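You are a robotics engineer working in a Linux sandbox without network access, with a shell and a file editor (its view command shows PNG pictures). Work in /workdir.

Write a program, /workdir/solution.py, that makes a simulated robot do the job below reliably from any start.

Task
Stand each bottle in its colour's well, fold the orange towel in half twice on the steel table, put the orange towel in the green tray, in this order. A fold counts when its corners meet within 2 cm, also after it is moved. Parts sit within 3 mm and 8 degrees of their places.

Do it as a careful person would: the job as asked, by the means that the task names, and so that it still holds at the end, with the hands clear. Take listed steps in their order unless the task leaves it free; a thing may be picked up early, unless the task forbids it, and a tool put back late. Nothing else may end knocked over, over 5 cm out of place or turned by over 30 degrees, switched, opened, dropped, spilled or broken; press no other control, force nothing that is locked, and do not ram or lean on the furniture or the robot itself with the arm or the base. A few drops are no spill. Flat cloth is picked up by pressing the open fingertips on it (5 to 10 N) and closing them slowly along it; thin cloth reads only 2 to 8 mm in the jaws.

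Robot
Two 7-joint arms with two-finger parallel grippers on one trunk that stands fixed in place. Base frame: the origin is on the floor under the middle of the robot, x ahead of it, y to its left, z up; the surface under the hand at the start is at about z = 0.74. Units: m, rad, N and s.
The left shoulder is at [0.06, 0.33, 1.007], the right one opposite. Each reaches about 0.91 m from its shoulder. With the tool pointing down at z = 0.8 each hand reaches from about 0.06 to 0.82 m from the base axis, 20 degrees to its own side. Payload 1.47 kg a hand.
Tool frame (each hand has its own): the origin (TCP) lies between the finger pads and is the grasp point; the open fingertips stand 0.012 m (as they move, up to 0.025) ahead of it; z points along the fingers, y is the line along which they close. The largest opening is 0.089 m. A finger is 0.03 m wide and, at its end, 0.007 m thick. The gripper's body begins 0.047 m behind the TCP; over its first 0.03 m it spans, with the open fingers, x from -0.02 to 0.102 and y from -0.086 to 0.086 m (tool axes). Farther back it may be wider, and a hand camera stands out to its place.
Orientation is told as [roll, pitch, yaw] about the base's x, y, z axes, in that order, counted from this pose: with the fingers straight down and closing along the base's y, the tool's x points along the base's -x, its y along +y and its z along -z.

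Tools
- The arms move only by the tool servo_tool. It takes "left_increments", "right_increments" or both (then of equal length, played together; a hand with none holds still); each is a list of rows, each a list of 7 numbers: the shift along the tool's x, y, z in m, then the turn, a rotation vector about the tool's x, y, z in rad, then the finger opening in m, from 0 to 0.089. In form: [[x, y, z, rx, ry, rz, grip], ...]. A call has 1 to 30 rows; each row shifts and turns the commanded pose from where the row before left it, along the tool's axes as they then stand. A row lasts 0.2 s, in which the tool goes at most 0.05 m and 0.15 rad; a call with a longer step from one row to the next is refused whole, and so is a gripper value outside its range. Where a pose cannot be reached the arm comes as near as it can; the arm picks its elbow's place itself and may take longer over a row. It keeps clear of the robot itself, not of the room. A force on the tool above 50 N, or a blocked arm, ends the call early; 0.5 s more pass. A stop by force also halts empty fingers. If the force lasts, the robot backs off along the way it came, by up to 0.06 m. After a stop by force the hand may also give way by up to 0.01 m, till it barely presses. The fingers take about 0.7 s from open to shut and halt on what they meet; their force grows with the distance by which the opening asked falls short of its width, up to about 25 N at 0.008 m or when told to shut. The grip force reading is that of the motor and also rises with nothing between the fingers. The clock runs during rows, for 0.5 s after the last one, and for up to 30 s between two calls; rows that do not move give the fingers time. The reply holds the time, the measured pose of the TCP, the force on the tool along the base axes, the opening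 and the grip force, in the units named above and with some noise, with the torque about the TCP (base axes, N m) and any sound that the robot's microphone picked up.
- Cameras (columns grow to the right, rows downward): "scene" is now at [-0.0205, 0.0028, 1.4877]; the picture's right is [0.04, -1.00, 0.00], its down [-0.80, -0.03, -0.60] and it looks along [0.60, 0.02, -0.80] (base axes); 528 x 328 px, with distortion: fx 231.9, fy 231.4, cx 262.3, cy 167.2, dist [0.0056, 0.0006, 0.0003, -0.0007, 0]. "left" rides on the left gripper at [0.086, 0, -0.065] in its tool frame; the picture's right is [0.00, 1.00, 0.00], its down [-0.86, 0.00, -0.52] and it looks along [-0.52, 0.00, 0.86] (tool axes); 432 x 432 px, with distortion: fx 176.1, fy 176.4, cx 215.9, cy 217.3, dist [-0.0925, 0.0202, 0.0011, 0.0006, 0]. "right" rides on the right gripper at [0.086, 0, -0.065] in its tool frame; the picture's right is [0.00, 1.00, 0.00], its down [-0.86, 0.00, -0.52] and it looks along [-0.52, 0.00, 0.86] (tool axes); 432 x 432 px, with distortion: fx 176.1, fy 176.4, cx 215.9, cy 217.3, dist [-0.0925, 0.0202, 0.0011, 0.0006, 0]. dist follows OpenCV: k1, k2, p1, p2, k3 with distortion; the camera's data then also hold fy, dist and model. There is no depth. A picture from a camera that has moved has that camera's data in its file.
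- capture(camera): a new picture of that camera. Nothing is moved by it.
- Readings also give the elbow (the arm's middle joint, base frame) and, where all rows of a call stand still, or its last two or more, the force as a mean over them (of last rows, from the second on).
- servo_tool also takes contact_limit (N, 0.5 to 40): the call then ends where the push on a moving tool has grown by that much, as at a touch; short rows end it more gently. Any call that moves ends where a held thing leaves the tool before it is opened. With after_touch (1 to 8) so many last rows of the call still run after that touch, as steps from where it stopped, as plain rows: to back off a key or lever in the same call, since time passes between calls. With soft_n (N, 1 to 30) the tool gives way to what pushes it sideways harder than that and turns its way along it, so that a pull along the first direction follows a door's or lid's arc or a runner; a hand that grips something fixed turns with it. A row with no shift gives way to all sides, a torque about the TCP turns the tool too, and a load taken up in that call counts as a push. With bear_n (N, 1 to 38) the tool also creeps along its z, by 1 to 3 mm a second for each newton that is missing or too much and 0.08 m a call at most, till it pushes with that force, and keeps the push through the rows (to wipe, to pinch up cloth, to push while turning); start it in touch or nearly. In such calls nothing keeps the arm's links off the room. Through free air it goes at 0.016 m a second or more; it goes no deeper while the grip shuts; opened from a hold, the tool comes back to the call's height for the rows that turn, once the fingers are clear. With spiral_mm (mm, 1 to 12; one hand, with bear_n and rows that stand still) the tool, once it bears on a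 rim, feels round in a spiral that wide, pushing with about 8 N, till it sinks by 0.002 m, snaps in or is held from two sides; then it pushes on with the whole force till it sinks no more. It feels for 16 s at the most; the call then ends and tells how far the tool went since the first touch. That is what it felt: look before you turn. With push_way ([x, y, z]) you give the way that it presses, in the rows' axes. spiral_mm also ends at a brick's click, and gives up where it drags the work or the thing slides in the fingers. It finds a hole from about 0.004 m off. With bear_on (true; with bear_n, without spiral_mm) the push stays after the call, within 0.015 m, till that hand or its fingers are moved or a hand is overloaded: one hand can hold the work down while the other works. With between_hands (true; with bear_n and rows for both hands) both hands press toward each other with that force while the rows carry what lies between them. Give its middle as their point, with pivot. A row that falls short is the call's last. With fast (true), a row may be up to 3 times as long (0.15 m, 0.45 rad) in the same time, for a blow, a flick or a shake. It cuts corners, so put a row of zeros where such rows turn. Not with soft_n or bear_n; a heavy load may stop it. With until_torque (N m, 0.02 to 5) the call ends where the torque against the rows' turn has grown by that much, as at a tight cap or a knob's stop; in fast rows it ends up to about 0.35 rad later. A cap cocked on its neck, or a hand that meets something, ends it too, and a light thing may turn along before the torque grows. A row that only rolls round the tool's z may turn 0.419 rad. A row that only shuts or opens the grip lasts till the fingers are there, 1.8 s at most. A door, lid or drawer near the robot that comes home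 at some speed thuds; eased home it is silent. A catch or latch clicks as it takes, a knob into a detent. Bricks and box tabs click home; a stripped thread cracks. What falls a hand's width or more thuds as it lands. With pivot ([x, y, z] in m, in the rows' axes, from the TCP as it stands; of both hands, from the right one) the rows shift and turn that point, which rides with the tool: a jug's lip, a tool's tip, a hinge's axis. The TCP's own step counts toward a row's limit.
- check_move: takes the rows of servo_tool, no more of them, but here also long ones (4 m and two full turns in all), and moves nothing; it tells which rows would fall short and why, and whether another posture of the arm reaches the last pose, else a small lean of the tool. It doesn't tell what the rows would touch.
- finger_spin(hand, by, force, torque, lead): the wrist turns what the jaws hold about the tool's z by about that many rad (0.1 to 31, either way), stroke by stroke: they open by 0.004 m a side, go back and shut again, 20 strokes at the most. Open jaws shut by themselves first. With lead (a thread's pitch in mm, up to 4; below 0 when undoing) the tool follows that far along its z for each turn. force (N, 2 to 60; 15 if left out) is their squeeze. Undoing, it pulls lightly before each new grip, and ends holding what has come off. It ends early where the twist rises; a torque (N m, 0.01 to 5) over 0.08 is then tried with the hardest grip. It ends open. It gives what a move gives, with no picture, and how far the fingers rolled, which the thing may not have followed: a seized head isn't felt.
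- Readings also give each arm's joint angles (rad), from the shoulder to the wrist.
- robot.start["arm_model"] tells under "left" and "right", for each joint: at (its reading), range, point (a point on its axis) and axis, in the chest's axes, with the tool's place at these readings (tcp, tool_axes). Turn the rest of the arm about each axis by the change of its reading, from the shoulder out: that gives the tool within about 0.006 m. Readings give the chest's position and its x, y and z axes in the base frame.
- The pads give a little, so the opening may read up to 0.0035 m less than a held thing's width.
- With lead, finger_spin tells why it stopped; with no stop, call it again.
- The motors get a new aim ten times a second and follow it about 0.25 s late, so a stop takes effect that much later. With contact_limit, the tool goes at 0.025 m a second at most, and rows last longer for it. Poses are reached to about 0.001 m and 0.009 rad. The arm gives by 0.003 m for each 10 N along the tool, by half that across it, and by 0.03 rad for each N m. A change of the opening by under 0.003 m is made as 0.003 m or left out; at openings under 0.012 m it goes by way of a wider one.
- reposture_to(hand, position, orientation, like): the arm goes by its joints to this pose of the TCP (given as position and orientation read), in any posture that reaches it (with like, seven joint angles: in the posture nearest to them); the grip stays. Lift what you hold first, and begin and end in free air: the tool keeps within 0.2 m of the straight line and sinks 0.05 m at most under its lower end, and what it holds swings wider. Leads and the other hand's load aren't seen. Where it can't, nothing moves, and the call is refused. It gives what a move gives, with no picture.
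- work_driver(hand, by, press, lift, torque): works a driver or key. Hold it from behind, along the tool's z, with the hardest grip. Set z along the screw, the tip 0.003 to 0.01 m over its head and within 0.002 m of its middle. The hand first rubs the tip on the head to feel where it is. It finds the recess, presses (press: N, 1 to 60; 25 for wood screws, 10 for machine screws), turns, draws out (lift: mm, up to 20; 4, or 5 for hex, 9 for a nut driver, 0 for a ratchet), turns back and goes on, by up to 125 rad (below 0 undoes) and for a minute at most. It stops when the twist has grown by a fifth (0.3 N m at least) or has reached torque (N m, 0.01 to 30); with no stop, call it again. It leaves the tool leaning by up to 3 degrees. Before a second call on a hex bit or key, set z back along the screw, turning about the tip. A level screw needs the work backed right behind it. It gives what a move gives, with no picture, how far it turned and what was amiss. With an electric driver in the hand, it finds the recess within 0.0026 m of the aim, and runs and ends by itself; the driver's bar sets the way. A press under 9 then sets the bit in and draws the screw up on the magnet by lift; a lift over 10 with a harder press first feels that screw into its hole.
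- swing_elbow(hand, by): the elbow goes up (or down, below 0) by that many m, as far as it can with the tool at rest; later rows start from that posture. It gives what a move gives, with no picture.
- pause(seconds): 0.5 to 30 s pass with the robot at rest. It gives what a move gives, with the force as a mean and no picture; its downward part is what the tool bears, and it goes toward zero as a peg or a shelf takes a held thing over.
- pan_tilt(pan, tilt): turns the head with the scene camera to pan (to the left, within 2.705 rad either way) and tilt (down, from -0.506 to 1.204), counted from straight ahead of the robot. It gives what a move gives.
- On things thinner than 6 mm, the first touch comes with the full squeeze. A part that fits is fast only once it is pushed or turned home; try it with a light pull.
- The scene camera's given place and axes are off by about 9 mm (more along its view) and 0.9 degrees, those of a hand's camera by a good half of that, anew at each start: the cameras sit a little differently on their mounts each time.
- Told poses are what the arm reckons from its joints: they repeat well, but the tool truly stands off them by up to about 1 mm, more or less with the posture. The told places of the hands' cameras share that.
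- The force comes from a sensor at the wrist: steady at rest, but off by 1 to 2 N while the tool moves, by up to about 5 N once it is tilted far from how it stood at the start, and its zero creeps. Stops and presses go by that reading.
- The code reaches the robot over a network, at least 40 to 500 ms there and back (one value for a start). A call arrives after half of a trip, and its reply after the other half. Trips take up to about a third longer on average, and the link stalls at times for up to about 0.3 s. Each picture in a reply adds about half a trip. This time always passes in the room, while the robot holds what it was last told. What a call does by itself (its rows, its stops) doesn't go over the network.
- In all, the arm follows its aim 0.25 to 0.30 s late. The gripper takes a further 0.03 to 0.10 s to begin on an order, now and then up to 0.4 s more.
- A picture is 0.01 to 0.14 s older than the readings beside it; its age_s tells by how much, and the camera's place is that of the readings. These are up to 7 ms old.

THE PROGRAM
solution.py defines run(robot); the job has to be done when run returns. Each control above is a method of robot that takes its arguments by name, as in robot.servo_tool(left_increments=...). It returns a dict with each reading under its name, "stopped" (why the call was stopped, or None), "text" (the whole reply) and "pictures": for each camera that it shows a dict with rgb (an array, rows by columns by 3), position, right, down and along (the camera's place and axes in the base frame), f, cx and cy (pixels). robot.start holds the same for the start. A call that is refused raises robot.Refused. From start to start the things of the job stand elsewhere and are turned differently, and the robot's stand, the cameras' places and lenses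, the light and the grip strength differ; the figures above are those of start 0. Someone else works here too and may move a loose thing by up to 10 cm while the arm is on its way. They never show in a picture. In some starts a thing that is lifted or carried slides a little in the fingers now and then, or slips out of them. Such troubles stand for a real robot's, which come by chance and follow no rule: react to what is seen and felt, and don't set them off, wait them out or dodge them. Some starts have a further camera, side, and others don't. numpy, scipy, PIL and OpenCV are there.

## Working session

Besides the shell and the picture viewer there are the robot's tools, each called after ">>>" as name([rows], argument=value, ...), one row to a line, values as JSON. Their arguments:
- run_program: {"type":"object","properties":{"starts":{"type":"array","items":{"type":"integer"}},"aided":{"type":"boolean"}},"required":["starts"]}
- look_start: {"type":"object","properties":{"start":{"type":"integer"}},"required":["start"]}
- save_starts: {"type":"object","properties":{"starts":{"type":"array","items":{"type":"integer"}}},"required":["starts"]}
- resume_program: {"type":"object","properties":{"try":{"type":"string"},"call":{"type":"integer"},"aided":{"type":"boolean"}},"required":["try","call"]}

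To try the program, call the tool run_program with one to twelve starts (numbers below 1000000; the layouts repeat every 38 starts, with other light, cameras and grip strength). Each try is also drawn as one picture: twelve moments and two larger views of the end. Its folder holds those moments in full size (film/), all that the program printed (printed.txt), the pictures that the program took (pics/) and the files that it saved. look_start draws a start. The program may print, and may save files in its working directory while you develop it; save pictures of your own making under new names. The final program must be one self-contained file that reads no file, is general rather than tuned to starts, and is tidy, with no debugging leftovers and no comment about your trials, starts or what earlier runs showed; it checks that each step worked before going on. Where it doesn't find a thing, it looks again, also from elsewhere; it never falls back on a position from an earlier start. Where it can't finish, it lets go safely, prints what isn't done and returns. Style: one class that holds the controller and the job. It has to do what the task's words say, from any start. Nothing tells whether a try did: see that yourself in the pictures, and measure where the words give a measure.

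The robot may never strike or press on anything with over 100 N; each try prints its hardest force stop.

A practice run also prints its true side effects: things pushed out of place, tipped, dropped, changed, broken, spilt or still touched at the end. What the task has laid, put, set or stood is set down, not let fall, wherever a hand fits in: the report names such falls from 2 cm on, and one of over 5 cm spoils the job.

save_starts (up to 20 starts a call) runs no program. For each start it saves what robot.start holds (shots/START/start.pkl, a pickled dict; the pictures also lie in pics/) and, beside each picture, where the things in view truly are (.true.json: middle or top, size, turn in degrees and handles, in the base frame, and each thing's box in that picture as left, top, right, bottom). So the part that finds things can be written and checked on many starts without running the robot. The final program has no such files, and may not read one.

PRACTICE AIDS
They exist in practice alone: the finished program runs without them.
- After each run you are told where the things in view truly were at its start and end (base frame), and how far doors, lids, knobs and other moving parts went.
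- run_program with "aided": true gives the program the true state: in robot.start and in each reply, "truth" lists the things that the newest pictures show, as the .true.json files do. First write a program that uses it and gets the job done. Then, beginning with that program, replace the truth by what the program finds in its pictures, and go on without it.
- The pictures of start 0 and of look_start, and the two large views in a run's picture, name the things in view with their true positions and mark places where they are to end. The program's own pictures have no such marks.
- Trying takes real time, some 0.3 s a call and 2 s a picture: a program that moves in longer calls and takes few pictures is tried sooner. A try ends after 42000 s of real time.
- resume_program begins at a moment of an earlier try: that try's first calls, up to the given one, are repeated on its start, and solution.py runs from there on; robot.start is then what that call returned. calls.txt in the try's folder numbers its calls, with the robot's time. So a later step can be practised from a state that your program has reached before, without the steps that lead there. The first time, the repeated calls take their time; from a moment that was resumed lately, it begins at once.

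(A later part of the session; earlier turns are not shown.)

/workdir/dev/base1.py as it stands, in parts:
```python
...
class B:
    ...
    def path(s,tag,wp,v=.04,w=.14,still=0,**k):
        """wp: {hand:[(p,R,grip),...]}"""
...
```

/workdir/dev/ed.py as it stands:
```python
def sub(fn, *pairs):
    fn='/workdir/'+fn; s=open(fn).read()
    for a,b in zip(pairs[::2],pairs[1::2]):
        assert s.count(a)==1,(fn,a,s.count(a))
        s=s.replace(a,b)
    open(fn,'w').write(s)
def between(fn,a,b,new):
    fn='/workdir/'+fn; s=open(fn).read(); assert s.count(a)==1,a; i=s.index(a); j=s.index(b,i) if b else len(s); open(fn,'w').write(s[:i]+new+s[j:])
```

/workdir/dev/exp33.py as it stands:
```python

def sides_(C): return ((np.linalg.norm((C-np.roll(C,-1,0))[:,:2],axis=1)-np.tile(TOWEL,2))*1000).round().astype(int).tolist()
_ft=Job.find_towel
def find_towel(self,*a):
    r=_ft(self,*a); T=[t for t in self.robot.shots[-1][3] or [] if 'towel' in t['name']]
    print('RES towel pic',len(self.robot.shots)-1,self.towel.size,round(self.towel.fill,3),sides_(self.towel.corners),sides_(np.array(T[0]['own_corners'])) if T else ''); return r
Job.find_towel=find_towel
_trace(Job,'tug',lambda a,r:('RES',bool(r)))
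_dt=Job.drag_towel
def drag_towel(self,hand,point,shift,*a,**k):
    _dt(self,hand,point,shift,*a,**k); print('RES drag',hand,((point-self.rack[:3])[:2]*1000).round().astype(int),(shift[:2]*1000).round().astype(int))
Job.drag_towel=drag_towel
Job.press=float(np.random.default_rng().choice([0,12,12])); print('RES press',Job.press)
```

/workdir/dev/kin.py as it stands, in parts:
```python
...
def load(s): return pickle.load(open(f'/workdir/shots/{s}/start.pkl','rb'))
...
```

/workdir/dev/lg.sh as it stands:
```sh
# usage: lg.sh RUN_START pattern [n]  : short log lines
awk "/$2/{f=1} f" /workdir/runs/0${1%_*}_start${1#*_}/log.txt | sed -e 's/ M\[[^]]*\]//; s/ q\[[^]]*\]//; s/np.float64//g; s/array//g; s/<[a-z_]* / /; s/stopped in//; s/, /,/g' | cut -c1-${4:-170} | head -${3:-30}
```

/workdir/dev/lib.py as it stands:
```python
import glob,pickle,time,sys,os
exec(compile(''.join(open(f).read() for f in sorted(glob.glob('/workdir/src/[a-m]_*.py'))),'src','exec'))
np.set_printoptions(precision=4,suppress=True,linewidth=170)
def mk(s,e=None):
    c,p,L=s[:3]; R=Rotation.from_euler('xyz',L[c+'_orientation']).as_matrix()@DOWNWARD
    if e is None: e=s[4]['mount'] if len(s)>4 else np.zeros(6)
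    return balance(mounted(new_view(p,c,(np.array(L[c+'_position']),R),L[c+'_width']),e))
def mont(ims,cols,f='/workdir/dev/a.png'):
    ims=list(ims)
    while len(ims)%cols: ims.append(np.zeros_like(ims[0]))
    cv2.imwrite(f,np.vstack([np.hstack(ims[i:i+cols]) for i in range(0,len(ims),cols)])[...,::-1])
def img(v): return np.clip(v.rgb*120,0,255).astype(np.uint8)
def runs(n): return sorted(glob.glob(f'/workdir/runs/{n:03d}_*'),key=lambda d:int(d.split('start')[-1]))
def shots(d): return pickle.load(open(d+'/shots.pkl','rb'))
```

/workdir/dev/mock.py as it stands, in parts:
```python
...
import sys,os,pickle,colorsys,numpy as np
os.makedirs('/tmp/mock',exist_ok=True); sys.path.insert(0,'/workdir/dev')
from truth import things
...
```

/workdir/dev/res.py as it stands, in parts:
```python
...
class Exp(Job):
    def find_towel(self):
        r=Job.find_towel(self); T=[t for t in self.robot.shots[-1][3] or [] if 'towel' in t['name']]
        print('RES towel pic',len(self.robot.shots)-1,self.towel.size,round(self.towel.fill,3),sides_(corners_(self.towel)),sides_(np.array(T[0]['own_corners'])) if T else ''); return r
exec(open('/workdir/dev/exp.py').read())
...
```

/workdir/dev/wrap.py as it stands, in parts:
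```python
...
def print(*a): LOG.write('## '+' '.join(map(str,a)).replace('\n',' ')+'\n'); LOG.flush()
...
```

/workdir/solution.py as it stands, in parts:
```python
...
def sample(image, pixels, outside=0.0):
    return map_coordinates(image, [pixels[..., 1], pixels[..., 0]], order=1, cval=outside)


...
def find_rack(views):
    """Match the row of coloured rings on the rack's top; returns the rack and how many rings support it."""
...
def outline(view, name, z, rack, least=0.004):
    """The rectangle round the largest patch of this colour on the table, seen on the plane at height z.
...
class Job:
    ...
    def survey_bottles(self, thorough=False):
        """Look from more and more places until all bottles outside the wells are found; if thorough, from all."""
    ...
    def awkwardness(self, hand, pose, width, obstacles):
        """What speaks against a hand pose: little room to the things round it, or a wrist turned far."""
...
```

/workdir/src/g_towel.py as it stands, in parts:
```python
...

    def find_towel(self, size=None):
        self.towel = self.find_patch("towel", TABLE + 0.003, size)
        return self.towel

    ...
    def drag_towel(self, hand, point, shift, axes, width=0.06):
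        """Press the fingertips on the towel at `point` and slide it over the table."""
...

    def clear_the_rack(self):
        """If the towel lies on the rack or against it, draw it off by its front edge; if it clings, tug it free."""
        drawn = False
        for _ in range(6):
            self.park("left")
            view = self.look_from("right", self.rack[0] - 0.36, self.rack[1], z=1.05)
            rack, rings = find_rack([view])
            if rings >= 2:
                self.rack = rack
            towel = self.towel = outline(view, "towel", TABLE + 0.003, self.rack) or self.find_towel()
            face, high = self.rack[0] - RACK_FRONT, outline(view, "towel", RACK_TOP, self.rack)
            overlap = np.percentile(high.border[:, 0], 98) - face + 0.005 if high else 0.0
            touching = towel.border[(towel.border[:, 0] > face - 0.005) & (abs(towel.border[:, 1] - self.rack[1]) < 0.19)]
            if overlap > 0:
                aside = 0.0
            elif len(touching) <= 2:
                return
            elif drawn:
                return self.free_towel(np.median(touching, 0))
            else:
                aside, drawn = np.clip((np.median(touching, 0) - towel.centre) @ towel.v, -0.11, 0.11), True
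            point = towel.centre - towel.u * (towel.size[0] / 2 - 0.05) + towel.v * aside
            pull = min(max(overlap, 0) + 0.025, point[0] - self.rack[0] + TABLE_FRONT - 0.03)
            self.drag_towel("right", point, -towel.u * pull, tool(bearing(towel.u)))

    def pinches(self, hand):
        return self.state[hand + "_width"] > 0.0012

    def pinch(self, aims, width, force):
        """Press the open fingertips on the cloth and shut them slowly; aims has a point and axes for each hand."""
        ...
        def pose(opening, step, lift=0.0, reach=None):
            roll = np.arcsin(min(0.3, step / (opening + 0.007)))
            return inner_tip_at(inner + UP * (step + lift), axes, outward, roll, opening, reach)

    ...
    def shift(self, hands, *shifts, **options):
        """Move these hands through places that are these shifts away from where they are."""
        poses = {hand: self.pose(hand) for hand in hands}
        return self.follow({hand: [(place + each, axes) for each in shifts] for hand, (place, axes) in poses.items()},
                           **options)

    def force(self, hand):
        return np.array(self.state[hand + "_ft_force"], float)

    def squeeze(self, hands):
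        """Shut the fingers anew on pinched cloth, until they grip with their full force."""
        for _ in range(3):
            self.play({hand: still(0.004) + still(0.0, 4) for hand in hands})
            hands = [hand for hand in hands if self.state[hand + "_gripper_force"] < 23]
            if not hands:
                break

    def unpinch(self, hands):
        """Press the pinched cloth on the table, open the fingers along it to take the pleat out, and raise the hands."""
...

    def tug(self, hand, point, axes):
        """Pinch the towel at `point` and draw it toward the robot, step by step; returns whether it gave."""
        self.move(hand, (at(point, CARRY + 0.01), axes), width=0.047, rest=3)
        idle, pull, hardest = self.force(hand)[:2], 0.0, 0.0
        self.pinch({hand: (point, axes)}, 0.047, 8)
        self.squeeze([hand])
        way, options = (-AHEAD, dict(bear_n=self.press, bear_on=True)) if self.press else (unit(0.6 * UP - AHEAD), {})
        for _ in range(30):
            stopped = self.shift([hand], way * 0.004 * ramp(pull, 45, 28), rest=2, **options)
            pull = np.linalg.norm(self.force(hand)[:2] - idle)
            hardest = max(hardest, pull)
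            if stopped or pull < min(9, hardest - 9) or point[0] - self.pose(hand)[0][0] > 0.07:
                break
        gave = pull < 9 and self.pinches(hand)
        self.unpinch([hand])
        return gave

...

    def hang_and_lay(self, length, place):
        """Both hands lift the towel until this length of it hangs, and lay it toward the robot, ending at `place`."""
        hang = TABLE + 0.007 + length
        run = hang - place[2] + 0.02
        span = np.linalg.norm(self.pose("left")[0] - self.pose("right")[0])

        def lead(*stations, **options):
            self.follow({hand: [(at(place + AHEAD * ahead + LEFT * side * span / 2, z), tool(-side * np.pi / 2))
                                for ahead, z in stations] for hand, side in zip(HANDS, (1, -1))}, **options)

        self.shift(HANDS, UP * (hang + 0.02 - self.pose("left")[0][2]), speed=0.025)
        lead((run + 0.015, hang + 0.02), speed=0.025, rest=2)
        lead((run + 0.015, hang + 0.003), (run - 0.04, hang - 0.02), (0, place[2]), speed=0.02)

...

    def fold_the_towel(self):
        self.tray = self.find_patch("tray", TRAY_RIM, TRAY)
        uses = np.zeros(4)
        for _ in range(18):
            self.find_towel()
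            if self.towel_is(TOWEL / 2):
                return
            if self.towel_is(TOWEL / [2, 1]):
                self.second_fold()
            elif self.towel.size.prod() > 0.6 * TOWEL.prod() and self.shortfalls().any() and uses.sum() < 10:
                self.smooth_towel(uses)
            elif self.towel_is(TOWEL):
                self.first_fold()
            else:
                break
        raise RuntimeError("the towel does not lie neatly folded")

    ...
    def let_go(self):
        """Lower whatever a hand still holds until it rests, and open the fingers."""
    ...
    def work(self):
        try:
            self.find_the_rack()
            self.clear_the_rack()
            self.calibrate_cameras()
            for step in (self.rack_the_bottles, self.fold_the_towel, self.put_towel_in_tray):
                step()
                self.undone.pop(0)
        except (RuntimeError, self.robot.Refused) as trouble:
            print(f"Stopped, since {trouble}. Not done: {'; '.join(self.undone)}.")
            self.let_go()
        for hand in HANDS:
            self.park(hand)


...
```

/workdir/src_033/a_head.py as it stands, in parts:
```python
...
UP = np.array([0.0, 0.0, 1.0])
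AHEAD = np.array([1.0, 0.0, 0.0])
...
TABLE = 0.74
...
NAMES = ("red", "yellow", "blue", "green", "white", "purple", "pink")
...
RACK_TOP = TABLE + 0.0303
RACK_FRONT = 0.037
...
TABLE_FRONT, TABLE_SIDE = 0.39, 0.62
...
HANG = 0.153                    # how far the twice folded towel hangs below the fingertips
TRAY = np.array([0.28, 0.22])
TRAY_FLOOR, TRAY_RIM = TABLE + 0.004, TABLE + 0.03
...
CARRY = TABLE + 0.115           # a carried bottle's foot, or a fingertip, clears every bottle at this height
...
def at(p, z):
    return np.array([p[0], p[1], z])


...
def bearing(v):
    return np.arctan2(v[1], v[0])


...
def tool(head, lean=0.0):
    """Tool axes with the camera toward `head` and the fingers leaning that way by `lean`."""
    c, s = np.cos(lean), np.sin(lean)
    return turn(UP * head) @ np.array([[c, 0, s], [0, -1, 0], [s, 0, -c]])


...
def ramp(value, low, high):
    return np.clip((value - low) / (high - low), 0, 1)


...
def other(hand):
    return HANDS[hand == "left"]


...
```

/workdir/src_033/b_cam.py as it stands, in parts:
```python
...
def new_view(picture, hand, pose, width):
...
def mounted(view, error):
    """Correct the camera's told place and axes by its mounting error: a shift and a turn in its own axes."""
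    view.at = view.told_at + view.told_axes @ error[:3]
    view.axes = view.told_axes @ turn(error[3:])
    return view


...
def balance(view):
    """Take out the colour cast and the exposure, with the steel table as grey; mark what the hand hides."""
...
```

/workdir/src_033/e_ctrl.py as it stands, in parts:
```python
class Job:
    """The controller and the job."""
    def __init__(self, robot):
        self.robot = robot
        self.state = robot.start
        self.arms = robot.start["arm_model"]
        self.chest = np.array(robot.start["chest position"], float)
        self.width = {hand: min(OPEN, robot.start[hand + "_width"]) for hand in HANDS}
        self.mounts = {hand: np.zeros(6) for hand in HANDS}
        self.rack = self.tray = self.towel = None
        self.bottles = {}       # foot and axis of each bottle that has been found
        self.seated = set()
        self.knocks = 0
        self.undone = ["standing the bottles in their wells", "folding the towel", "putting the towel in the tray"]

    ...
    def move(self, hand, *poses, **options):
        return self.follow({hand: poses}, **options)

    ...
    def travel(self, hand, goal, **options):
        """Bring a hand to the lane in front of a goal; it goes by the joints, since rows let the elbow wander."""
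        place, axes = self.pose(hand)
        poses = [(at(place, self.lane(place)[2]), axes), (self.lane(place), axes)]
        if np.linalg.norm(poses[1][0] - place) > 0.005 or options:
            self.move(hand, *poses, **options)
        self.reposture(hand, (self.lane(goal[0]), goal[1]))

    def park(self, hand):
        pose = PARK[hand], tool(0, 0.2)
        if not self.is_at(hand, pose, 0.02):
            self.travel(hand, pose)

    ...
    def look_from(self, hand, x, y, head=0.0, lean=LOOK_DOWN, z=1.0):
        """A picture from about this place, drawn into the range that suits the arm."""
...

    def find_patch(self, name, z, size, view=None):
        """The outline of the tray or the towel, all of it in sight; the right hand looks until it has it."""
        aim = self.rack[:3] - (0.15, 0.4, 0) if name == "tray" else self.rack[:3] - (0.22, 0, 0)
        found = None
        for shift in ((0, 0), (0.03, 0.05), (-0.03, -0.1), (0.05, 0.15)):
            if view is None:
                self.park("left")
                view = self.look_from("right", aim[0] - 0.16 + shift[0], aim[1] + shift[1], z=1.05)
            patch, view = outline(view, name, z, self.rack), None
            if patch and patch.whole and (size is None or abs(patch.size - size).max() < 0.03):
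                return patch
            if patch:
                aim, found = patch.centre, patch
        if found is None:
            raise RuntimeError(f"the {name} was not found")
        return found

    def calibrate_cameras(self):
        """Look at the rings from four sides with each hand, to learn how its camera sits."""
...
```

```bash
cd /workdir; for s in 544 556 559 582 620; do echo $s; head -14 runs/034_start$s/log.txt | grep " T "; grep -m2 "pinch<tug" runs/034_start$s/log.txt | cut -c1-150; grep -m1 calibrate_cameras\ \( runs/034_start$s/log.txt | cut -c1-90; done
```

```text
544
   T red [0.685,0.427,0.784,0.0]
   T yellow [0.518,0.284,0.779,0.0]
   T blue [0.569,0.184,0.774,0.0]
   T green [0.491,0.136,0.787,0.0]
   T white [0.703,0.153,0.777,0.0]
   T purple [0.725,0.323,0.782,0.0]
   T pink [0.617,0.423,0.772,0.0]
   T towel [[0.438,-0.285,0.741],[0.717,-0.31,0.741],[0.759,0.108,0.741],[0.483,0.125,0.741]] dmax 507
   T tray [0.701,-0.515,0.755,0.0]
21 35 pinch<tug l  p[0.7128, 0.0826, 0.777] F[0.8, -2.2, 12.0] M[0.74, 0.09, -0.01] w0.0474 g1 q[0.4, 1.0, 0.0, 1.0, -0.0, 1.1, 0.4]  
22 37 pinch<tug l {'bear_n': 8} p[0.7125, 0.0831, 0.7772] F[0.8, -2.4, 8.7] M[0.57, 0.08, -0.01] w0.0474 g1 q[0.4, 1.0, 0.0, 1.0, -0.0, 1.1, 0.4]  
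## calibrate_cameras (array([ 0.7872, -0.1   ,  0.7704,  0.0006]), {'left': array([-0.0005
556
   T red [0.743,0.35,0.784,0.0]
   T yellow [0.469,0.305,0.779,0.0]
   T blue [0.479,0.417,0.774,0.0]
   T green [0.562,0.404,0.787,0.0]
   T white [0.586,0.26,0.777,0.0]
   T purple [0.429,0.36,0.782,0.0]
   T pink [0.605,0.487,0.772,0.0]
   T towel [[0.398,-0.191,0.741],[0.677,-0.205,0.741],[0.707,0.213,0.741],[0.429,0.23,0.741]] dmax 508
   T tray [0.612,-0.422,0.755,0.0]
21 40 pinch<tug l  p[0.6579, 0.1848, 0.7666] F[0.1, -0.2, -0.4] M[0.04, 0.02, 0.0] w0.0472 g0 q[0.2, 0.7, 0.0, 1.6, -0.0, 0.8, 0.2]  
22 41 pinch<tug l {'bear_n': 8} p[0.6604, 0.1843, 0.764] F[-1.8, -0.1, 7.5] M[0.09, 0.01, 0.01] w0.0475 g2 q[0.2, 0.7, 0.0, 1.6, -0.0, 0.8, 0.2]  
## calibrate_cameras (array([ 0.7395, -0.0002,  0.7706, -0.0005]), {'left': array([ 0.0005
559
   T red [0.703,0.218,0.784,0.0]
   T yellow [0.451,0.405,0.779,0.0]
   T blue [0.438,0.275,0.774,0.0]
   T green [0.491,0.297,0.787,0.0]
   T white [0.513,0.364,0.777,0.0]
   T purple [0.583,0.441,0.782,0.0]
   T pink [0.452,0.211,0.772,0.0]
   T towel [[0.398,-0.258,0.741],[0.678,-0.273,0.741],[0.702,0.14,0.75],[0.429,0.163,0.741]] dmax 502
   T tray [0.629,-0.445,0.755,0.0]
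21 37 pinch<tug l  p[0.6567, 0.106, 0.7666] F[-0.4, 0.2, -0.1] M[-0.03, -0.07, 0.01] w0.0473 g0 q[0.4, 0.8, 0.0, 1.5, -0.0, 0.9, 0.4]  
22 38 pinch<tug l {'bear_n': 8} p[0.6588, 0.1054, 0.7648] F[-1.5, 0.7, 8.1] M[0.11, 0.06, 0.02] w0.0479 g1 q[0.4, 0.8, 0.0, 1.5, -0.0, 0.9, 0.4]  
## calibrate_cameras (array([ 0.7382, -0.0488,  0.7731,  0.0019]), {'left': array([ 0.0018
582
   T red [0.685,0.427,0.784,0.0]
   T yellow [0.518,0.284,0.779,0.0]
   T blue [0.569,0.184,0.774,0.0]
   T green [0.491,0.136,0.787,0.0]
   T white [0.703,0.153,0.777,0.0]
   T purple [0.725,0.323,0.782,0.0]
   T pink [0.617,0.423,0.772,0.0]
   T towel [[0.438,-0.285,0.741],[0.717,-0.31,0.741],[0.759,0.108,0.741],[0.483,0.125,0.741]] dmax 507
   T tray [0.701,-0.515,0.755,0.0]
21 39 pinch<tug l  p[0.6912, 0.079, 0.7717] F[-0.1, 0.1, -0.1] M[-0.01, -0.01, 0.01] w0.0468 g0 q[0.4, 1.0, -0.0, 1.2, -0.0, 1.0, 0.4] stopped in row 
22 40 pinch<tug l {'bear_n': 8} p[0.6936, 0.078, 0.7653] F[-0.1, 0.3, 6.8] M[0.0, 0.02, 0.01] w0.0473 g1 q[0.4, 1.0, -0.0, 1.1, -0.0, 1.0, 0.4]  
## calibrate_cameras (array([ 0.788 , -0.1009,  0.7713, -0.0014]), {'left': array([-0.0024
620
   T red [0.685,0.427,0.784,0.0]
   T yellow [0.518,0.284,0.779,0.0]
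   T blue [0.569,0.184,0.774,0.0]
   T green [0.491,0.136,0.787,0.0]
   T white [0.703,0.153,0.777,0.0]
   T purple [0.725,0.323,0.782,0.0]
   T pink [0.617,0.423,0.772,0.0]
   T towel [[0.438,-0.285,0.741],[0.717,-0.31,0.741],[0.759,0.108,0.741],[0.483,0.125,0.741]] dmax 507
   T tray [0.701,-0.515,0.755,0.0]
21 36 pinch<tug l  p[0.7135, 0.083, 0.7765] F[-0.3, -0.5, 2.0] M[0.13, 0.01, 0.01] w0.0473 g0 q[0.4, 1.1, 0.0, 1.0, -0.0, 1.1, 0.4] stopped in row 5 (
22 37 pinch<tug l {'bear_n': 8} p[0.7139, 0.0825, 0.7708] F[-0.1, -0.7, 4.2] M[0.28, 0.02, 0.01] w0.0475 g1 q[0.4, 1.1, 0.0, 1.0, -0.0, 1.1, 0.4]  
## calibrate_cameras (array([ 0.7905, -0.0987,  0.7707,  0.0023]), {'left': array([ 0.004 
```

```bash
cd /workdir; for s in 556 582 597 670 708 620 559; do echo $s; awk '/## tug/{n=NR} {a[NR]=$0} END{for(i=n;i<n+12;i++) if(a[i]~/T towel|pic/) print a[i]}' runs/034_start$s/log.txt | cut -c1-150 | head -3; done
```

```text
556
47 pic4 right look_from<find_patch
   T towel [[0.401,-0.181,0.741],[0.681,-0.165,0.741],[0.674,0.204,0.747],[0.411,0.238,0.741]] dmax 485
## RES towel pic 4 [0.2774 0.4056] 0.969 [-1, -48, -21, -6] [0, -51, -15, -1]
582
45 pic4 right look_from<find_patch
   T towel [[0.436,-0.275,0.741],[0.716,-0.286,0.741],[0.719,0.122,0.741],[0.501,0.131,0.741]] dmax 487
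## RES towel pic 4 [0.2717 0.3878] 0.962 [-10, -28, -70, -23] [0, -12, -62, -9]
597
160 pic4 right look_from<find_patch
   T towel [[0.403,-0.243,0.741],[0.683,-0.236,0.741],[0.66,0.153,0.752],[0.42,0.176,0.741]] dmax 488
## RES towel pic 4 [0.2753 0.3957] 0.967 [-6, -40, -37, -9] [0, -30, -39, -1]
670
52 pic4 right look_from<find_patch
   T towel [[0.4,-0.178,0.741],[0.68,-0.173,0.741],[0.656,0.231,0.741],[0.435,0.241,0.741]] dmax 482
## RES towel pic 4 [0.2718 0.3995] 0.953 [-4, -25, -66, -8] [0, -15, -59, 0]
708
50 pic4 right look_from<find_patch
   T towel [[0.401,-0.179,0.741],[0.681,-0.175,0.741],[0.691,0.213,0.744],[0.426,0.24,0.741]] dmax 487
## RES towel pic 4 [0.2808 0.4086] 0.989 [-2, -30, -13, -1] [0, -32, -14, 0]
620
168 pic4 right look_from<find_patch
   T towel [[0.44,-0.283,0.741],[0.72,-0.271,0.741],[0.668,0.083,0.741],[0.493,0.124,0.741]] dmax 455
## RES towel pic 4 [0.2693 0.3837] 0.903 [-6, -64, -93, -23] [0, -62, -100, -10]
559
61 pic4 right look_from<find_patch
   T towel [[0.395,-0.241,0.741],[0.674,-0.259,0.741],[0.696,0.135,0.741],[0.457,0.177,0.741]] dmax 487
## RES towel pic 4 [0.2788 0.4003] 0.979 [-3, -31, -36, -4] [0, -25, -37, 3]
```

```bash
cd /workdir; for s in 556 670 708 582 620 544 597; do echo $s; awk '/calibrate_cameras \(/{exit} NR>14 && / T (red|yellow|blue|green|white|purple|pink)/' runs/034_start$s/log.txt | head -4;  grep -h "unpinch<tug" runs/034_start$s/log.txt | sed -n 3p | cut -c1-140; done
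```

```text
556
41 77 unpinch<tug l {'bear_n': 5} p[0.6127, 0.1845, 0.7631] F[-0.7, -0.3, 5.1] M[0.07, 0.0, 0.01] w0.0527 g0 q[0.2, 0.6, 0.0, 1.8, -0.0, 0.7
670
46 85 unpinch<tug l {'bear_n': 5} p[0.6029, 0.1827, 0.7637] F[-0.2, -0.1, 4.8] M[-0.01, 0.03, -0.02] w0.0528 g0 q[0.3, 0.6, 0.0, 1.9, -0.0, 
708
44 75 unpinch<tug l {'bear_n': 5} p[0.6386, 0.1838, 0.7642] F[-1.0, 0.6, 5.6] M[0.0, 0.1, 0.0] w0.0536 g1 q[0.3, 0.6, 0.0, 1.8, -0.0, 0.7, 0
582
   T white [0.707,0.162,0.777,0.0]
39 73 unpinch<tug l {'bear_n': 5} p[0.6551, 0.0781, 0.7637] F[-0.2, -0.1, 5.3] M[-0.02, 0.01, 0.01] w0.0536 g0 q[0.4, 0.8, -0.0, 1.4, -0.0, 
620
   T white [0.698,0.165,0.777,0.0]
40 70 unpinch<tug l {'bear_n': 5} p[0.6638, 0.0832, 0.7615] F[-0.4, -0.1, 5.2] M[-0.02, 0.0, 0.01] w0.0528 g1 q[0.4, 0.9, 0.0, 1.4, -0.0, 0.
544
   T white [0.702,0.163,0.777,0.0]
51 79 unpinch<tug l {'bear_n': 5} p[0.6363, 0.083, 0.7579] F[19.8, -4.2, 3.5] M[-0.1, -0.27, -0.23] w0.0550 g0 q[0.4, 0.8, 0.0, 1.6, -0.0, 0
597
57 104 unpinch<tug l {'bear_n': 5} p[0.6035, 0.1045, 0.7633] F[21.6, -0.4, 5.0] M[-0.01, -0.47, 0.6] w0.0528 g0 q[0.4, 0.6, -0.0, 1.8, -0.0,
```

```bash
cd /workdir; grep -h "tug.*stopped" runs/034_start*/log.txt | sed 's/.*stopped/stopped/' | sort | uniq -c; grep -h "stopped\|Stop" runs/034_start632/calls.txt | head -5
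```

```text
      1 stopped in row 1 (left hand): the force on the tool passed its limit at 50 N (the readings 
      3 stopped in row 3 (left hand): the arm was blocked; the commanded pose is now the measured  
      1 stopped in row 3 (left hand): the force on the tool passed its limit at 54 N (the readings 
      5 stopped in row 3 (left hand): the held thing left the tool; the commanded pose is now the  
      3 stopped in row 5 (left hand): the force on the tool passed its limit at 50 N (the readings 
```

```bash
cd /workdir; cp -r src src_034; cat > /tmp/e.py <<'EOF'
import sys; sys.path.insert(0,'/workdir/dev')
from ed import *
g='src/g_towel.py'
sub(g,'''    def find_towel(self, size=None):
        self.towel = self.find_patch("towel", TABLE + 0.003, size)
''','''    def find_towel(self):
        self.towel = self.find_patch("towel", TABLE + 0.003)
''')
between(g,'    def clear_the_rack(self):','    def pinches(self, hand):','''    def contact_with_rack(self):
        """The place where the towel, as last seen, touches the rack's foot, or None."""
        offsets = self.towel.border - self.rack[:3]
        touching = self.towel.border[(offsets[:, 0] > -RACK_FRONT - 0.005) & (abs(offsets[:, 1]) < 0.19)]
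        return np.median(touching, 0) if len(touching) > 2 else None

    def clear_the_rack(self):
        """If the towel lies on the rack or against it, draw it off by its front edge; returns where it clings, or None."""
        drawn = False
        for _ in range(6):
            self.park("left")
            view = self.look_from("right", self.rack[0] - 0.36, self.rack[1], z=1.05)
            rack, rings = find_rack([view])
            if rings >= 2:
                self.rack = rack
            towel = self.towel = outline(view, "towel", TABLE + 0.003, self.rack) or self.find_towel()
            contact, high = self.contact_with_rack(), outline(view, "towel", RACK_TOP, self.rack)
            overlap = np.percentile(high.border[:, 0], 98) - self.rack[0] + RACK_FRONT + 0.005 if high else 0.0
            if overlap > 0:
                aside = 0.0
            elif contact is None or drawn:
                return contact
            else:
                aside, drawn = np.clip((contact - towel.centre) @ towel.v, -0.11, 0.11), True
            point = towel.centre - towel.u * (towel.size[0] / 2 - 0.05) + towel.v * aside
            pull = min(max(overlap, 0) + 0.025, point[0] - self.rack[0] + TABLE_FRONT - 0.03)
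            self.drag_towel("right", point, -towel.u * pull, tool(bearing(towel.u)))
        return None

''')
between(g,'    def tug(self, hand, point, axes):','    def hang_and_lay(','''    def tug(self, hand, point):
        """Pinch the towel at `point` and draw it along the table toward the robot, step by step, until it gives."""
        self.park(other(hand))
        self.travel(hand, (point, tool(0)))
        self.move(hand, (at(point, CARRY + 0.01), tool(0)), width=0.047, rest=3)
        idle, pull, hardest, knocks = self.force(hand)[:2], 0.0, 0.0, self.knocks
        self.pinch({hand: (point, tool(0))}, 0.047, 8)
        self.squeeze([hand])
        for _ in range(30):
            stopped = self.shift([hand], -AHEAD * 0.004 * ramp(pull, 45, 28), rest=2, bear_n=12, bear_on=True)
            pull = np.linalg.norm(self.force(hand)[:2] - idle)
            hardest = max(hardest, pull)
            if stopped or pull < min(9, hardest - 9) or point[0] - self.pose(hand)[0][0] > TUG:
                break
        # A towel that holds fast may halt the arm, which is no knock.
        self.knocks = knocks
        self.unpinch([hand])

    def tug_place(self, aside):
        """A hand, and the point close before the rack, `aside` of the towel's middle or less, at which it has room."""
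        towel, obstacles = self.towel, self.obstacles(None)
        for share in np.arange(1, 0, -0.03):
            point = towel.centre + towel.v * np.clip(aside, -0.17, 0.17) * share
            point = point + towel.u * (self.rack[0] - RACK_FRONT - 0.05 - point[0])
            hand = "left" if point[1] > 0 else "right"
            poses = [(at(point - AHEAD * back, TABLE + 0.025), tool(0)) for back in (0, TUG / 2, TUG)]
            if all(self.awkwardness(hand, pose, 0.053, obstacles) < 0.6 for pose in poses):
                break
        return hand, point

    def free_towel(self, contact):
        """Tug at the towel, at changing places, while it clings to the rack's foot at `contact`; returns whether it is free."""
        if contact is not None:
            self.survey_bottles()
        for share in (1.2, 1.0) * 4:
            if contact is None:
                break
            self.tug(*self.tug_place(share * (contact - self.towel.centre) @ self.towel.v))
            self.find_towel()
            contact = self.contact_with_rack()
        return contact is None

''')
sub(g,'''            self.clear_the_rack()
            self.calibrate_cameras()
''','''            contact = self.clear_the_rack()
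            self.calibrate_cameras()
            self.towel_free = self.free_towel(contact)
''','''    def fold_the_towel(self):
''','''    def fold_the_towel(self):
        if not self.towel_free:
            raise RuntimeError("the towel is caught under the rack")
''')
sub('src/e_ctrl.py','''        self.seated = set()
''','''        self.seated = set()
        self.towel_free = True
''','def find_patch(self, name, z, size, view=None)','def find_patch(self, name, z, size=None, view=None)')
sub('src/a_head.py','''TRAY = np.array''','''TUG = 0.055                     # the longest pull at a towel that is caught
TRAY = np.array''')
EOF
python3 /tmp/e.py; cat dev/ed.py; grep -n "self.press" src/*.py; sed -i '/Job.press/d' dev/exp33.py; sed -i "s/_trace(Job,'tug',.*/_trace(Job,'tug',lambda a,r:('RES',a[1],a[2]))/" dev/exp33.py; cat src/[a-g]_*.py dev/wrap.py dev/exp33.py > solution.py; cd dev; for L in 12 24; do (timeout 550 python3 mock.py $L snag=1 | tail -5; grep "##" /tmp/mock/log.txt | grep -i "tug\|EXC\|Stopped\|wall" | cut -c1-200); done
```

```text
def sub(fn, *pairs):
    fn='/workdir/'+fn; s=open(fn).read()
    for a,b in zip(pairs[::2],pairs[1::2]):
        assert s.count(a)==1,(fn,a,s.count(a))
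        s=s.replace(a,b)
    open(fn,'w').write(s)
def between(fn,a,b,new):
    fn='/workdir/'+fn; s=open(fn).read(); assert s.count(a)==1,a; i=s.index(a); j=s.index(b,i) if b else len(s); open(fn,'w').write(s[:i]+new+s[j:])
seated [1, 1, 1, 1, 1, 1, 1] t=459
## tug ('RES', 'left', array([0.7028, 0.0131, 0.74  ]))
## wall 21
seated [1, 1, 1, 1, 1, 1, 1] t=450
## tug ('RES', 'left', array([0.6529, 0.1109, 0.74  ]))
## wall 20
```

```bash
cd /workdir/dev; cat > /tmp/t.py <<'EOF'
import pickle,sys,numpy as np
src=''.join(open('/workdir/src/'+f).read() for f in sorted(__import__('os').listdir('/workdir/src')) if f.endswith('.py'))
exec(src)
for s in (544,582,620,556,632,670,559,597,635):
    shots=pickle.load(open(f'/workdir/runs/034_start{s}/shots.pkl','rb'))
    J=Job.__new__(Job)
    c,pic,st,truth,meta=shots[3]
    J.state=st; J.rack=meta['rack']
    v=balance(mounted(new_view(pic,c,J.pose(c),st[c+'_width']),np.zeros(6)))
    J.towel=outline(v,'towel',TABLE+.003,J.rack); contact=J.contact_with_rack()
    c0,pic0,st0,t0,m0=shots[0]; J.state=st0
    J.tray=outline(balance(mounted(new_view(pic0,c0,J.pose(c0),st0[c0+'_width']),np.zeros(6))),'tray',TRAY_RIM,J.rack)
    J.bottles={}
    for sh in shots[:4]:
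      for t in sh[3]:
        if 'bottle' in t['name']: J.bottles[NAMES.index(t['name'].split()[0])]=(at(t['centre'],TABLE),UP)
    J.rack=[m[4]['rack'] for m in shots][-1]
    print(s,s%38,contact.round(3),[J.tug_place(sh*(contact-J.towel.centre)@J.towel.v)[1].round(3)[:2] for sh in (1.2,1.0)])
EOF
python3 /tmp/t.py
```

```text
544 12 [0.762 0.062 0.743] [array([0.7 , 0.06]), array([0.7  , 0.061])]
582 12 [0.74  0.046 0.743] [array([0.7  , 0.064]), array([0.7  , 0.051])]
620 12 [0.76  0.069 0.743] [array([0.703, 0.065]), array([0.703, 0.061])]
556 24 [0.71  0.158 0.743] [array([0.652, 0.169]), array([0.652, 0.165])]
632 24 [0.706 0.161 0.743] [array([0.652, 0.173]), array([0.652, 0.167])]
670 24 [0.702 0.151 0.743] [array([0.653, 0.169]), array([0.653, 0.156])]
559 27 [0.708 0.075 0.743] [array([0.651, 0.106]), array([0.651, 0.081])]
597 27 [0.704 0.07  0.743] [array([0.651, 0.103]), array([0.651, 0.076])]
635 27 [0.703 0.077 0.743] [array([0.651, 0.109]), array([0.651, 0.083])]
```

```bash
cd /workdir; for s in 582 670; do echo $s; grep -h "RES towel\|RES drag\|T towel" runs/034_start$s/log.txt | sed 's/## RES //' | awk '!/T towel/ || NR>0' | cut -c1-135 | tail -42 | grep -v "^   T" | tail -26; grep "T towel" runs/034_start$s/log.txt | tail -6; done
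```

```text
582
drag right [-257  105] [-25   2]
towel pic 4 [0.2717 0.3878] 0.962 [-10, -28, -70, -23] [0, -12, -62, -9]
towel pic 37 [0.2797 0.403 ] 0.968 [-2, -16, -49, -10] [0, -11, -51, -4]
drag left [-274  211] [-61   4]
towel pic 38 [0.279  0.4129] 0.996 [-3, -9, -14, -4] [-1, -5, -10, -1]
drag left [-118  226] [19  1]
towel pic 39 [0.2789 0.4138] 0.994 [-2, -8, -10, -6] [0, -4, -7, 0]
towel pic 42 [0.1391 0.4193] 0.997 [-147, 4, -146, 2] [-273, 1, -272, 0]
towel pic 46 [0.1424 0.2111] 0.982 [-140, -216, -144, -210] [-276, -415, -272, -419]
   T towel [[0.563,-0.258,0.813],[0.562,-0.267,0.823],[0.57,0.066,0.743],[0.566,0.059,0.741]] dmax 342
   T towel [[0.569,-0.1,0.885],[0.567,-0.109,0.895],[0.57,0.066,0.743],[0.566,0.059,0.741]] dmax 231
   T towel [[0.567,0.059,0.746],[0.57,0.062,0.744],[0.57,0.067,0.743],[0.566,0.06,0.741]] dmax 9
   T towel [[0.564,-0.043,0.853],[0.566,-0.027,0.855],[0.558,-0.008,0.84],[0.548,-0.013,0.826]] dmax 43
   T towel [[0.706,-0.447,1.014],[0.692,-0.444,1.005],[0.691,-0.449,0.981],[0.702,-0.464,0.973]] dmax 44
   T towel [[0.61,-0.422,0.749],[0.613,-0.422,0.746],[0.614,-0.424,0.745],[0.616,-0.447,0.745]] dmax 26
670
drag right [-262  100] [-25   2]
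towel pic 4 [0.2718 0.3995] 0.953 [-4, -25, -66, -8] [0, -15, -59, 0]
towel pic 41 [0.2734 0.4009] 0.951 [-4, -25, -64, -6] [0, -15, -59, 0]
drag left [-277  212] [-76   4]
towel pic 42 [0.2771 0.4105] 0.996 [-4, -13, -13, -6] [-1, -5, -8, 1]
drag left [-136  239] [17  2]
towel pic 43 [0.2766 0.4126] 0.995 [-5, -9, -13, -3] [0, -3, -5, 2]
drag left [-121  241] [18  1]
towel pic 44 [0.2761 0.4137] 0.994 [-4, -10, -10, -8] [0, 0, -5, 0]
towel pic 47 [0.1383 0.4195] 0.993 [-148, 4, -146, 2] [-270, 1, -273, 2]
towel pic 51 [0.1403 0.2077] 0.985 [-144, -216, -146, -210] [-273, -415, -273, -417]
towel pic 53 [0.1395 0.2009] 0.982 [-142, -223, -156, -218] [-274, -411, -262, -395]
towel pic 55 [0.1396 0.2011] 0.982 [-144, -219, -149, -229] [-279, -418, -268, -407]
towel pic 58 [0.1402 0.2041] 0.969 [-140, -217, -154, -230] [-276, -411, -266, -406]
   T towel [[0.516,0.14,0.748],[0.515,0.139,0.744],[0.514,0.141,0.742],[0.507,0.131,0.741]] dmax 14
   T towel [[0.53,0.037,0.863],[0.498,0.061,0.814],[0.504,0.064,0.815],[0.503,0.115,0.741]] dmax 147
   T towel [[0.517,0.133,0.744],[0.513,0.132,0.741],[0.507,0.125,0.741],[0.52,0.119,0.741]] dmax 14
   T towel [[0.525,0.044,0.848],[0.511,0.05,0.824],[0.515,0.049,0.825],[0.51,0.049,0.822]] dmax 30
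   T towel [[0.58,-0.352,1.005],[0.59,-0.37,0.97],[0.59,-0.367,0.968],[0.589,-0.373,0.963]] dmax 47
   T towel [[0.498,-0.347,0.748],[0.499,-0.352,0.746],[0.509,-0.355,0.745],[0.516,-0.357,0.745]] dmax 20
```

```bash
cd /workdir; sh dev/lg.sh 34_582 "lift_packet" 60 200 | grep -v "^[0-9]* [0-9]* travel\|park" | cut -c1-170; cat dev/crop.py
```

```text
306 643 settle_over r  p[0.5086,0.0505,0.865] F[0.4,0.5,0.0] w0.0608 g0  
307 pic47 right settle_over<lift_packet
## towel_end [0.5045 0.0657 0.74  ]
308 646 edge_pinch r  p[0.5053,0.0463,0.7656] F[0.4,0.3,0.1] w0.0608 g0  
309 647 edge_pinch r {'bear_n': 8.0} p[0.5054,0.0484,0.7618] F[-2.6,1.2,7.3] w0.0619 g2  
310 648 edge_pinch r {'bear_n': 8.0} p[0.5058,0.048,0.7617] F[-3.4,0.9,8.7] w0.0619 g2  
311 657 edge_pinch r {'bear_n': 8.0} p[0.5081,0.0279,0.7662] F[2.5,0.4,7.7] w0.0073 g4  
## edge_pinch ('inner',([0.5057,0.0137,0.74  ]),'w',0.0073)
312 658 lifts_whole r  p[0.5047,-0.0286,0.8384] F[0.2,0.7,-0.1] w0.0060 g2  
313 pic48 right lifts_whole<lift_packet
   T towel [[0.564,-0.043,0.853],[0.566,-0.027,0.855],[0.558,-0.008,0.84],[0.548,-0.013,0.826]] dmax 43
## lifts_whole True
314 661 lift_packet r  p[0.5086,-0.0985,0.987] F[0.7,0.3,-0.4] w0.0060 g2  
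315 664 lay_packet r  p[0.5941,-0.4834,0.9999] F[1.0,0.7,-0.3] w0.0060 g2  
316 666 lay_packet r  p[0.69,-0.509,0.9991] F[0.9,-0.9,-1.3] w0.0060 g2  
317 pic49 right lay_packet<put_towel_in_tray
   T towel [[0.706,-0.447,1.014],[0.692,-0.444,1.005],[0.691,-0.449,0.981],[0.702,-0.464,0.973]] dmax 44
## outline ('tray',(([ 0.7011,-0.5124, 0.74  ]),(-0.264),([0.2799,0.2221]),(0.621),np.False_))
318 668 lay_packet r  p[0.791,-0.5355,0.9679] F[1.1,0.1,-1.2] w0.0060 g3  
319 672 lay_packet r  p[0.6482,-0.4989,0.8117] F[0.7,-0.4,-0.8] w0.0060 g3  
320 673 release_end r  p[0.6234,-0.4912,0.7903] F[1.0,-0.9,-1.2] w0.0060 g2  
321 674 release_end r  p[0.6235,-0.4904,0.7904] F[0.8,-0.6,-1.4] w0.0299 g0  
322 676 release_end r  p[0.5955,-0.4829,0.8999] F[1.0,0.3,-0.1] w0.0299 g0  
323 678 pat_flat r  p[0.6168,-0.4537,0.8127] F[0.1,0.9,0.4] w0.0000 g18  
324 681 pat_flat r {'contact_limit': 3} p[0.6182,-0.454,0.7732] F[0.6,0.6,2.3] w0.0000 g17  row 12 (right hand): the force on the tool changed by as much as was asked; th
325 682 pat_flat r  p[0.6167,-0.4525,0.8127] F[0.6,0.5,0.0] w0.0000 g17  
326 683 rise r  p[0.6153,-0.4533,0.8937] F[0.5,0.6,-0.8] w0.0000 g17  
329 688 look_from r  p[0.5598,-0.5122,1.0296] F[0.5,-0.9,-0.7] w0.0889 g0  
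330 pic50 right look_from<towel_in_tray
   T towel [[0.61,-0.422,0.749],[0.613,-0.422,0.746],[0.614,-0.424,0.745],[0.616,-0.447,0.745]] dmax 26
## outline ('tray',(([ 0.7008,-0.512 , 0.74  ]),(-0.264),([0.2834,0.2227]),(0.983),np.True_))
## outline ('towel',(([ 0.7004,-0.5073, 0.74  ]),(-0.234),([0.206 ,0.1409]),(0.976),np.True_))
## wall 3436
from lib import *
# crop.py cols halfsize x,y,z run_start=i,j ... (a new x,y,z may come between)
cols=int(sys.argv[1]); H=int(sys.argv[2]); W=min(576,1728//cols); ims=[]
for arg in sys.argv[3:]:
    if '=' not in arg: P=np.array(list(map(float,arg.split(',')))); continue
    rs,_,sel=arg.partition('='); r,_,st=rs.partition('_')
    S=shots(sorted(glob.glob(f'/workdir/runs/{int(r):03d}_*start{st}'))[0])
    for i in map(int,sel.split(',')):
        v=mk(S[i]); c=project(v,P)
        M=np.array([[W/2/H,0,W/2-c[0]*W/2/H],[0,W/2/H,W/2-c[1]*W/2/H]])
        im=cv2.warpAffine(np.ascontiguousarray(S[i][1]['rgb']),M,(W,W),flags=cv2.INTER_CUBIC)
        cv2.putText(im,f'{st}:{i}',(5,W-8),0,0.6,(0,0,255),2); ims.append(im)
mont(ims,cols)
```

```bash
cd /workdir/dev; python3 crop.py 3 70 0.63,-0.47,0.745 34_582=50 0.52,-0.39,0.745 34_670=-1 0.52,0.03,0.745 34_582=47; ls /workdir/runs/034_start582 /workdir/runs/034_start582/film
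```

```text
/workdir/runs/034_start582:
calls.txt
film
film.png
log.txt
pics
printed.txt
shots.pkl
solution.py

/workdir/runs/034_start582/film:
00_0s.png
01_27s.png
02_53s.png
03_92s.png
04_123s.png
05_155s.png
06_200s.png
07_250s.png
08_314s.png
09_439s.png
10_554s.png
11_689s.png
```

View /workdir/dev/a.png

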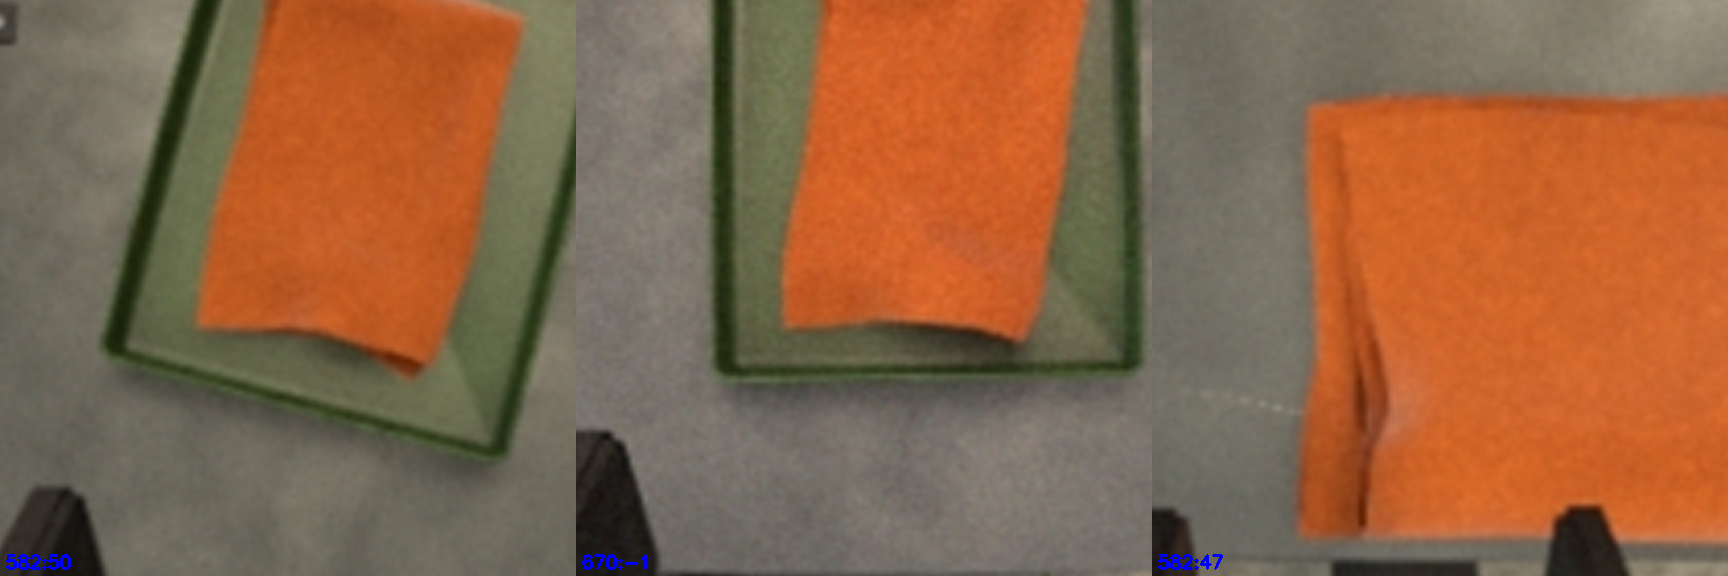

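```bash
cd /workdir; cat > /tmp/e.py <<'EOF'
import sys; sys.path.insert(0,'/workdir/dev')
from ed import *
g='src/g_towel.py'
sub(g,'''        except (RuntimeError, self.robot.Refused) as trouble:
            print(f"Stopped, since {trouble}. Not done: {'; '.join(self.undone)}.")
            self.let_go()
''','''        except Exception as trouble:
            print(f"Stopped: {trouble}. Not done: {'; '.join(self.undone)}.")
            self.knocks = 0
            self.let_go()
''')
EOF
python3 /tmp/e.py
cat src/[a-g]_*.py dev/wrap.py dev/exp33.py > solution.py; cd dev; for a in "3" "8 drop=1,4" "27 snag=1"; do (timeout 180 python3 mock.py $a | tail -2; grep "##" /tmp/mock/log.txt | grep -i "tug\|EXC\|Stopped\|wall" | cut -c1-200); done; cd ..
cat src/[a-g]_*.py > solution.py; python3 -c "import ast;ast.parse(open('solution.py').read())"; awk 'length>130' solution.py | wc -l; grep -n "^class\|^def run" solution.py; cp -r src src_035
python3 -c "
import random; random.seed(); s=random.sample(range(1026,1000000),12); print(s,[x%38 for x in s])"
```

```text
seated [1, 1, 1, 1, 1, 1, 1] t=350
## wall 15
seated [1, 1, 1, 1, 1, 1, 1] t=472
## wall 29
seated [1, 1, 1, 1, 1, 1, 1] t=446
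## tug ('RES', 'left', array([0.6528, 0.0371, 0.74  ]))
## wall 20
0
596:class Job:
1575:def run(robot):
[60790, 757635, 358800, 513161, 553049, 512412, 190654, 416916, 18104, 823346, 67553, 608571] [28, 29, 4, 9, 35, 20, 8, 18, 16, 0, 27, 1]
```

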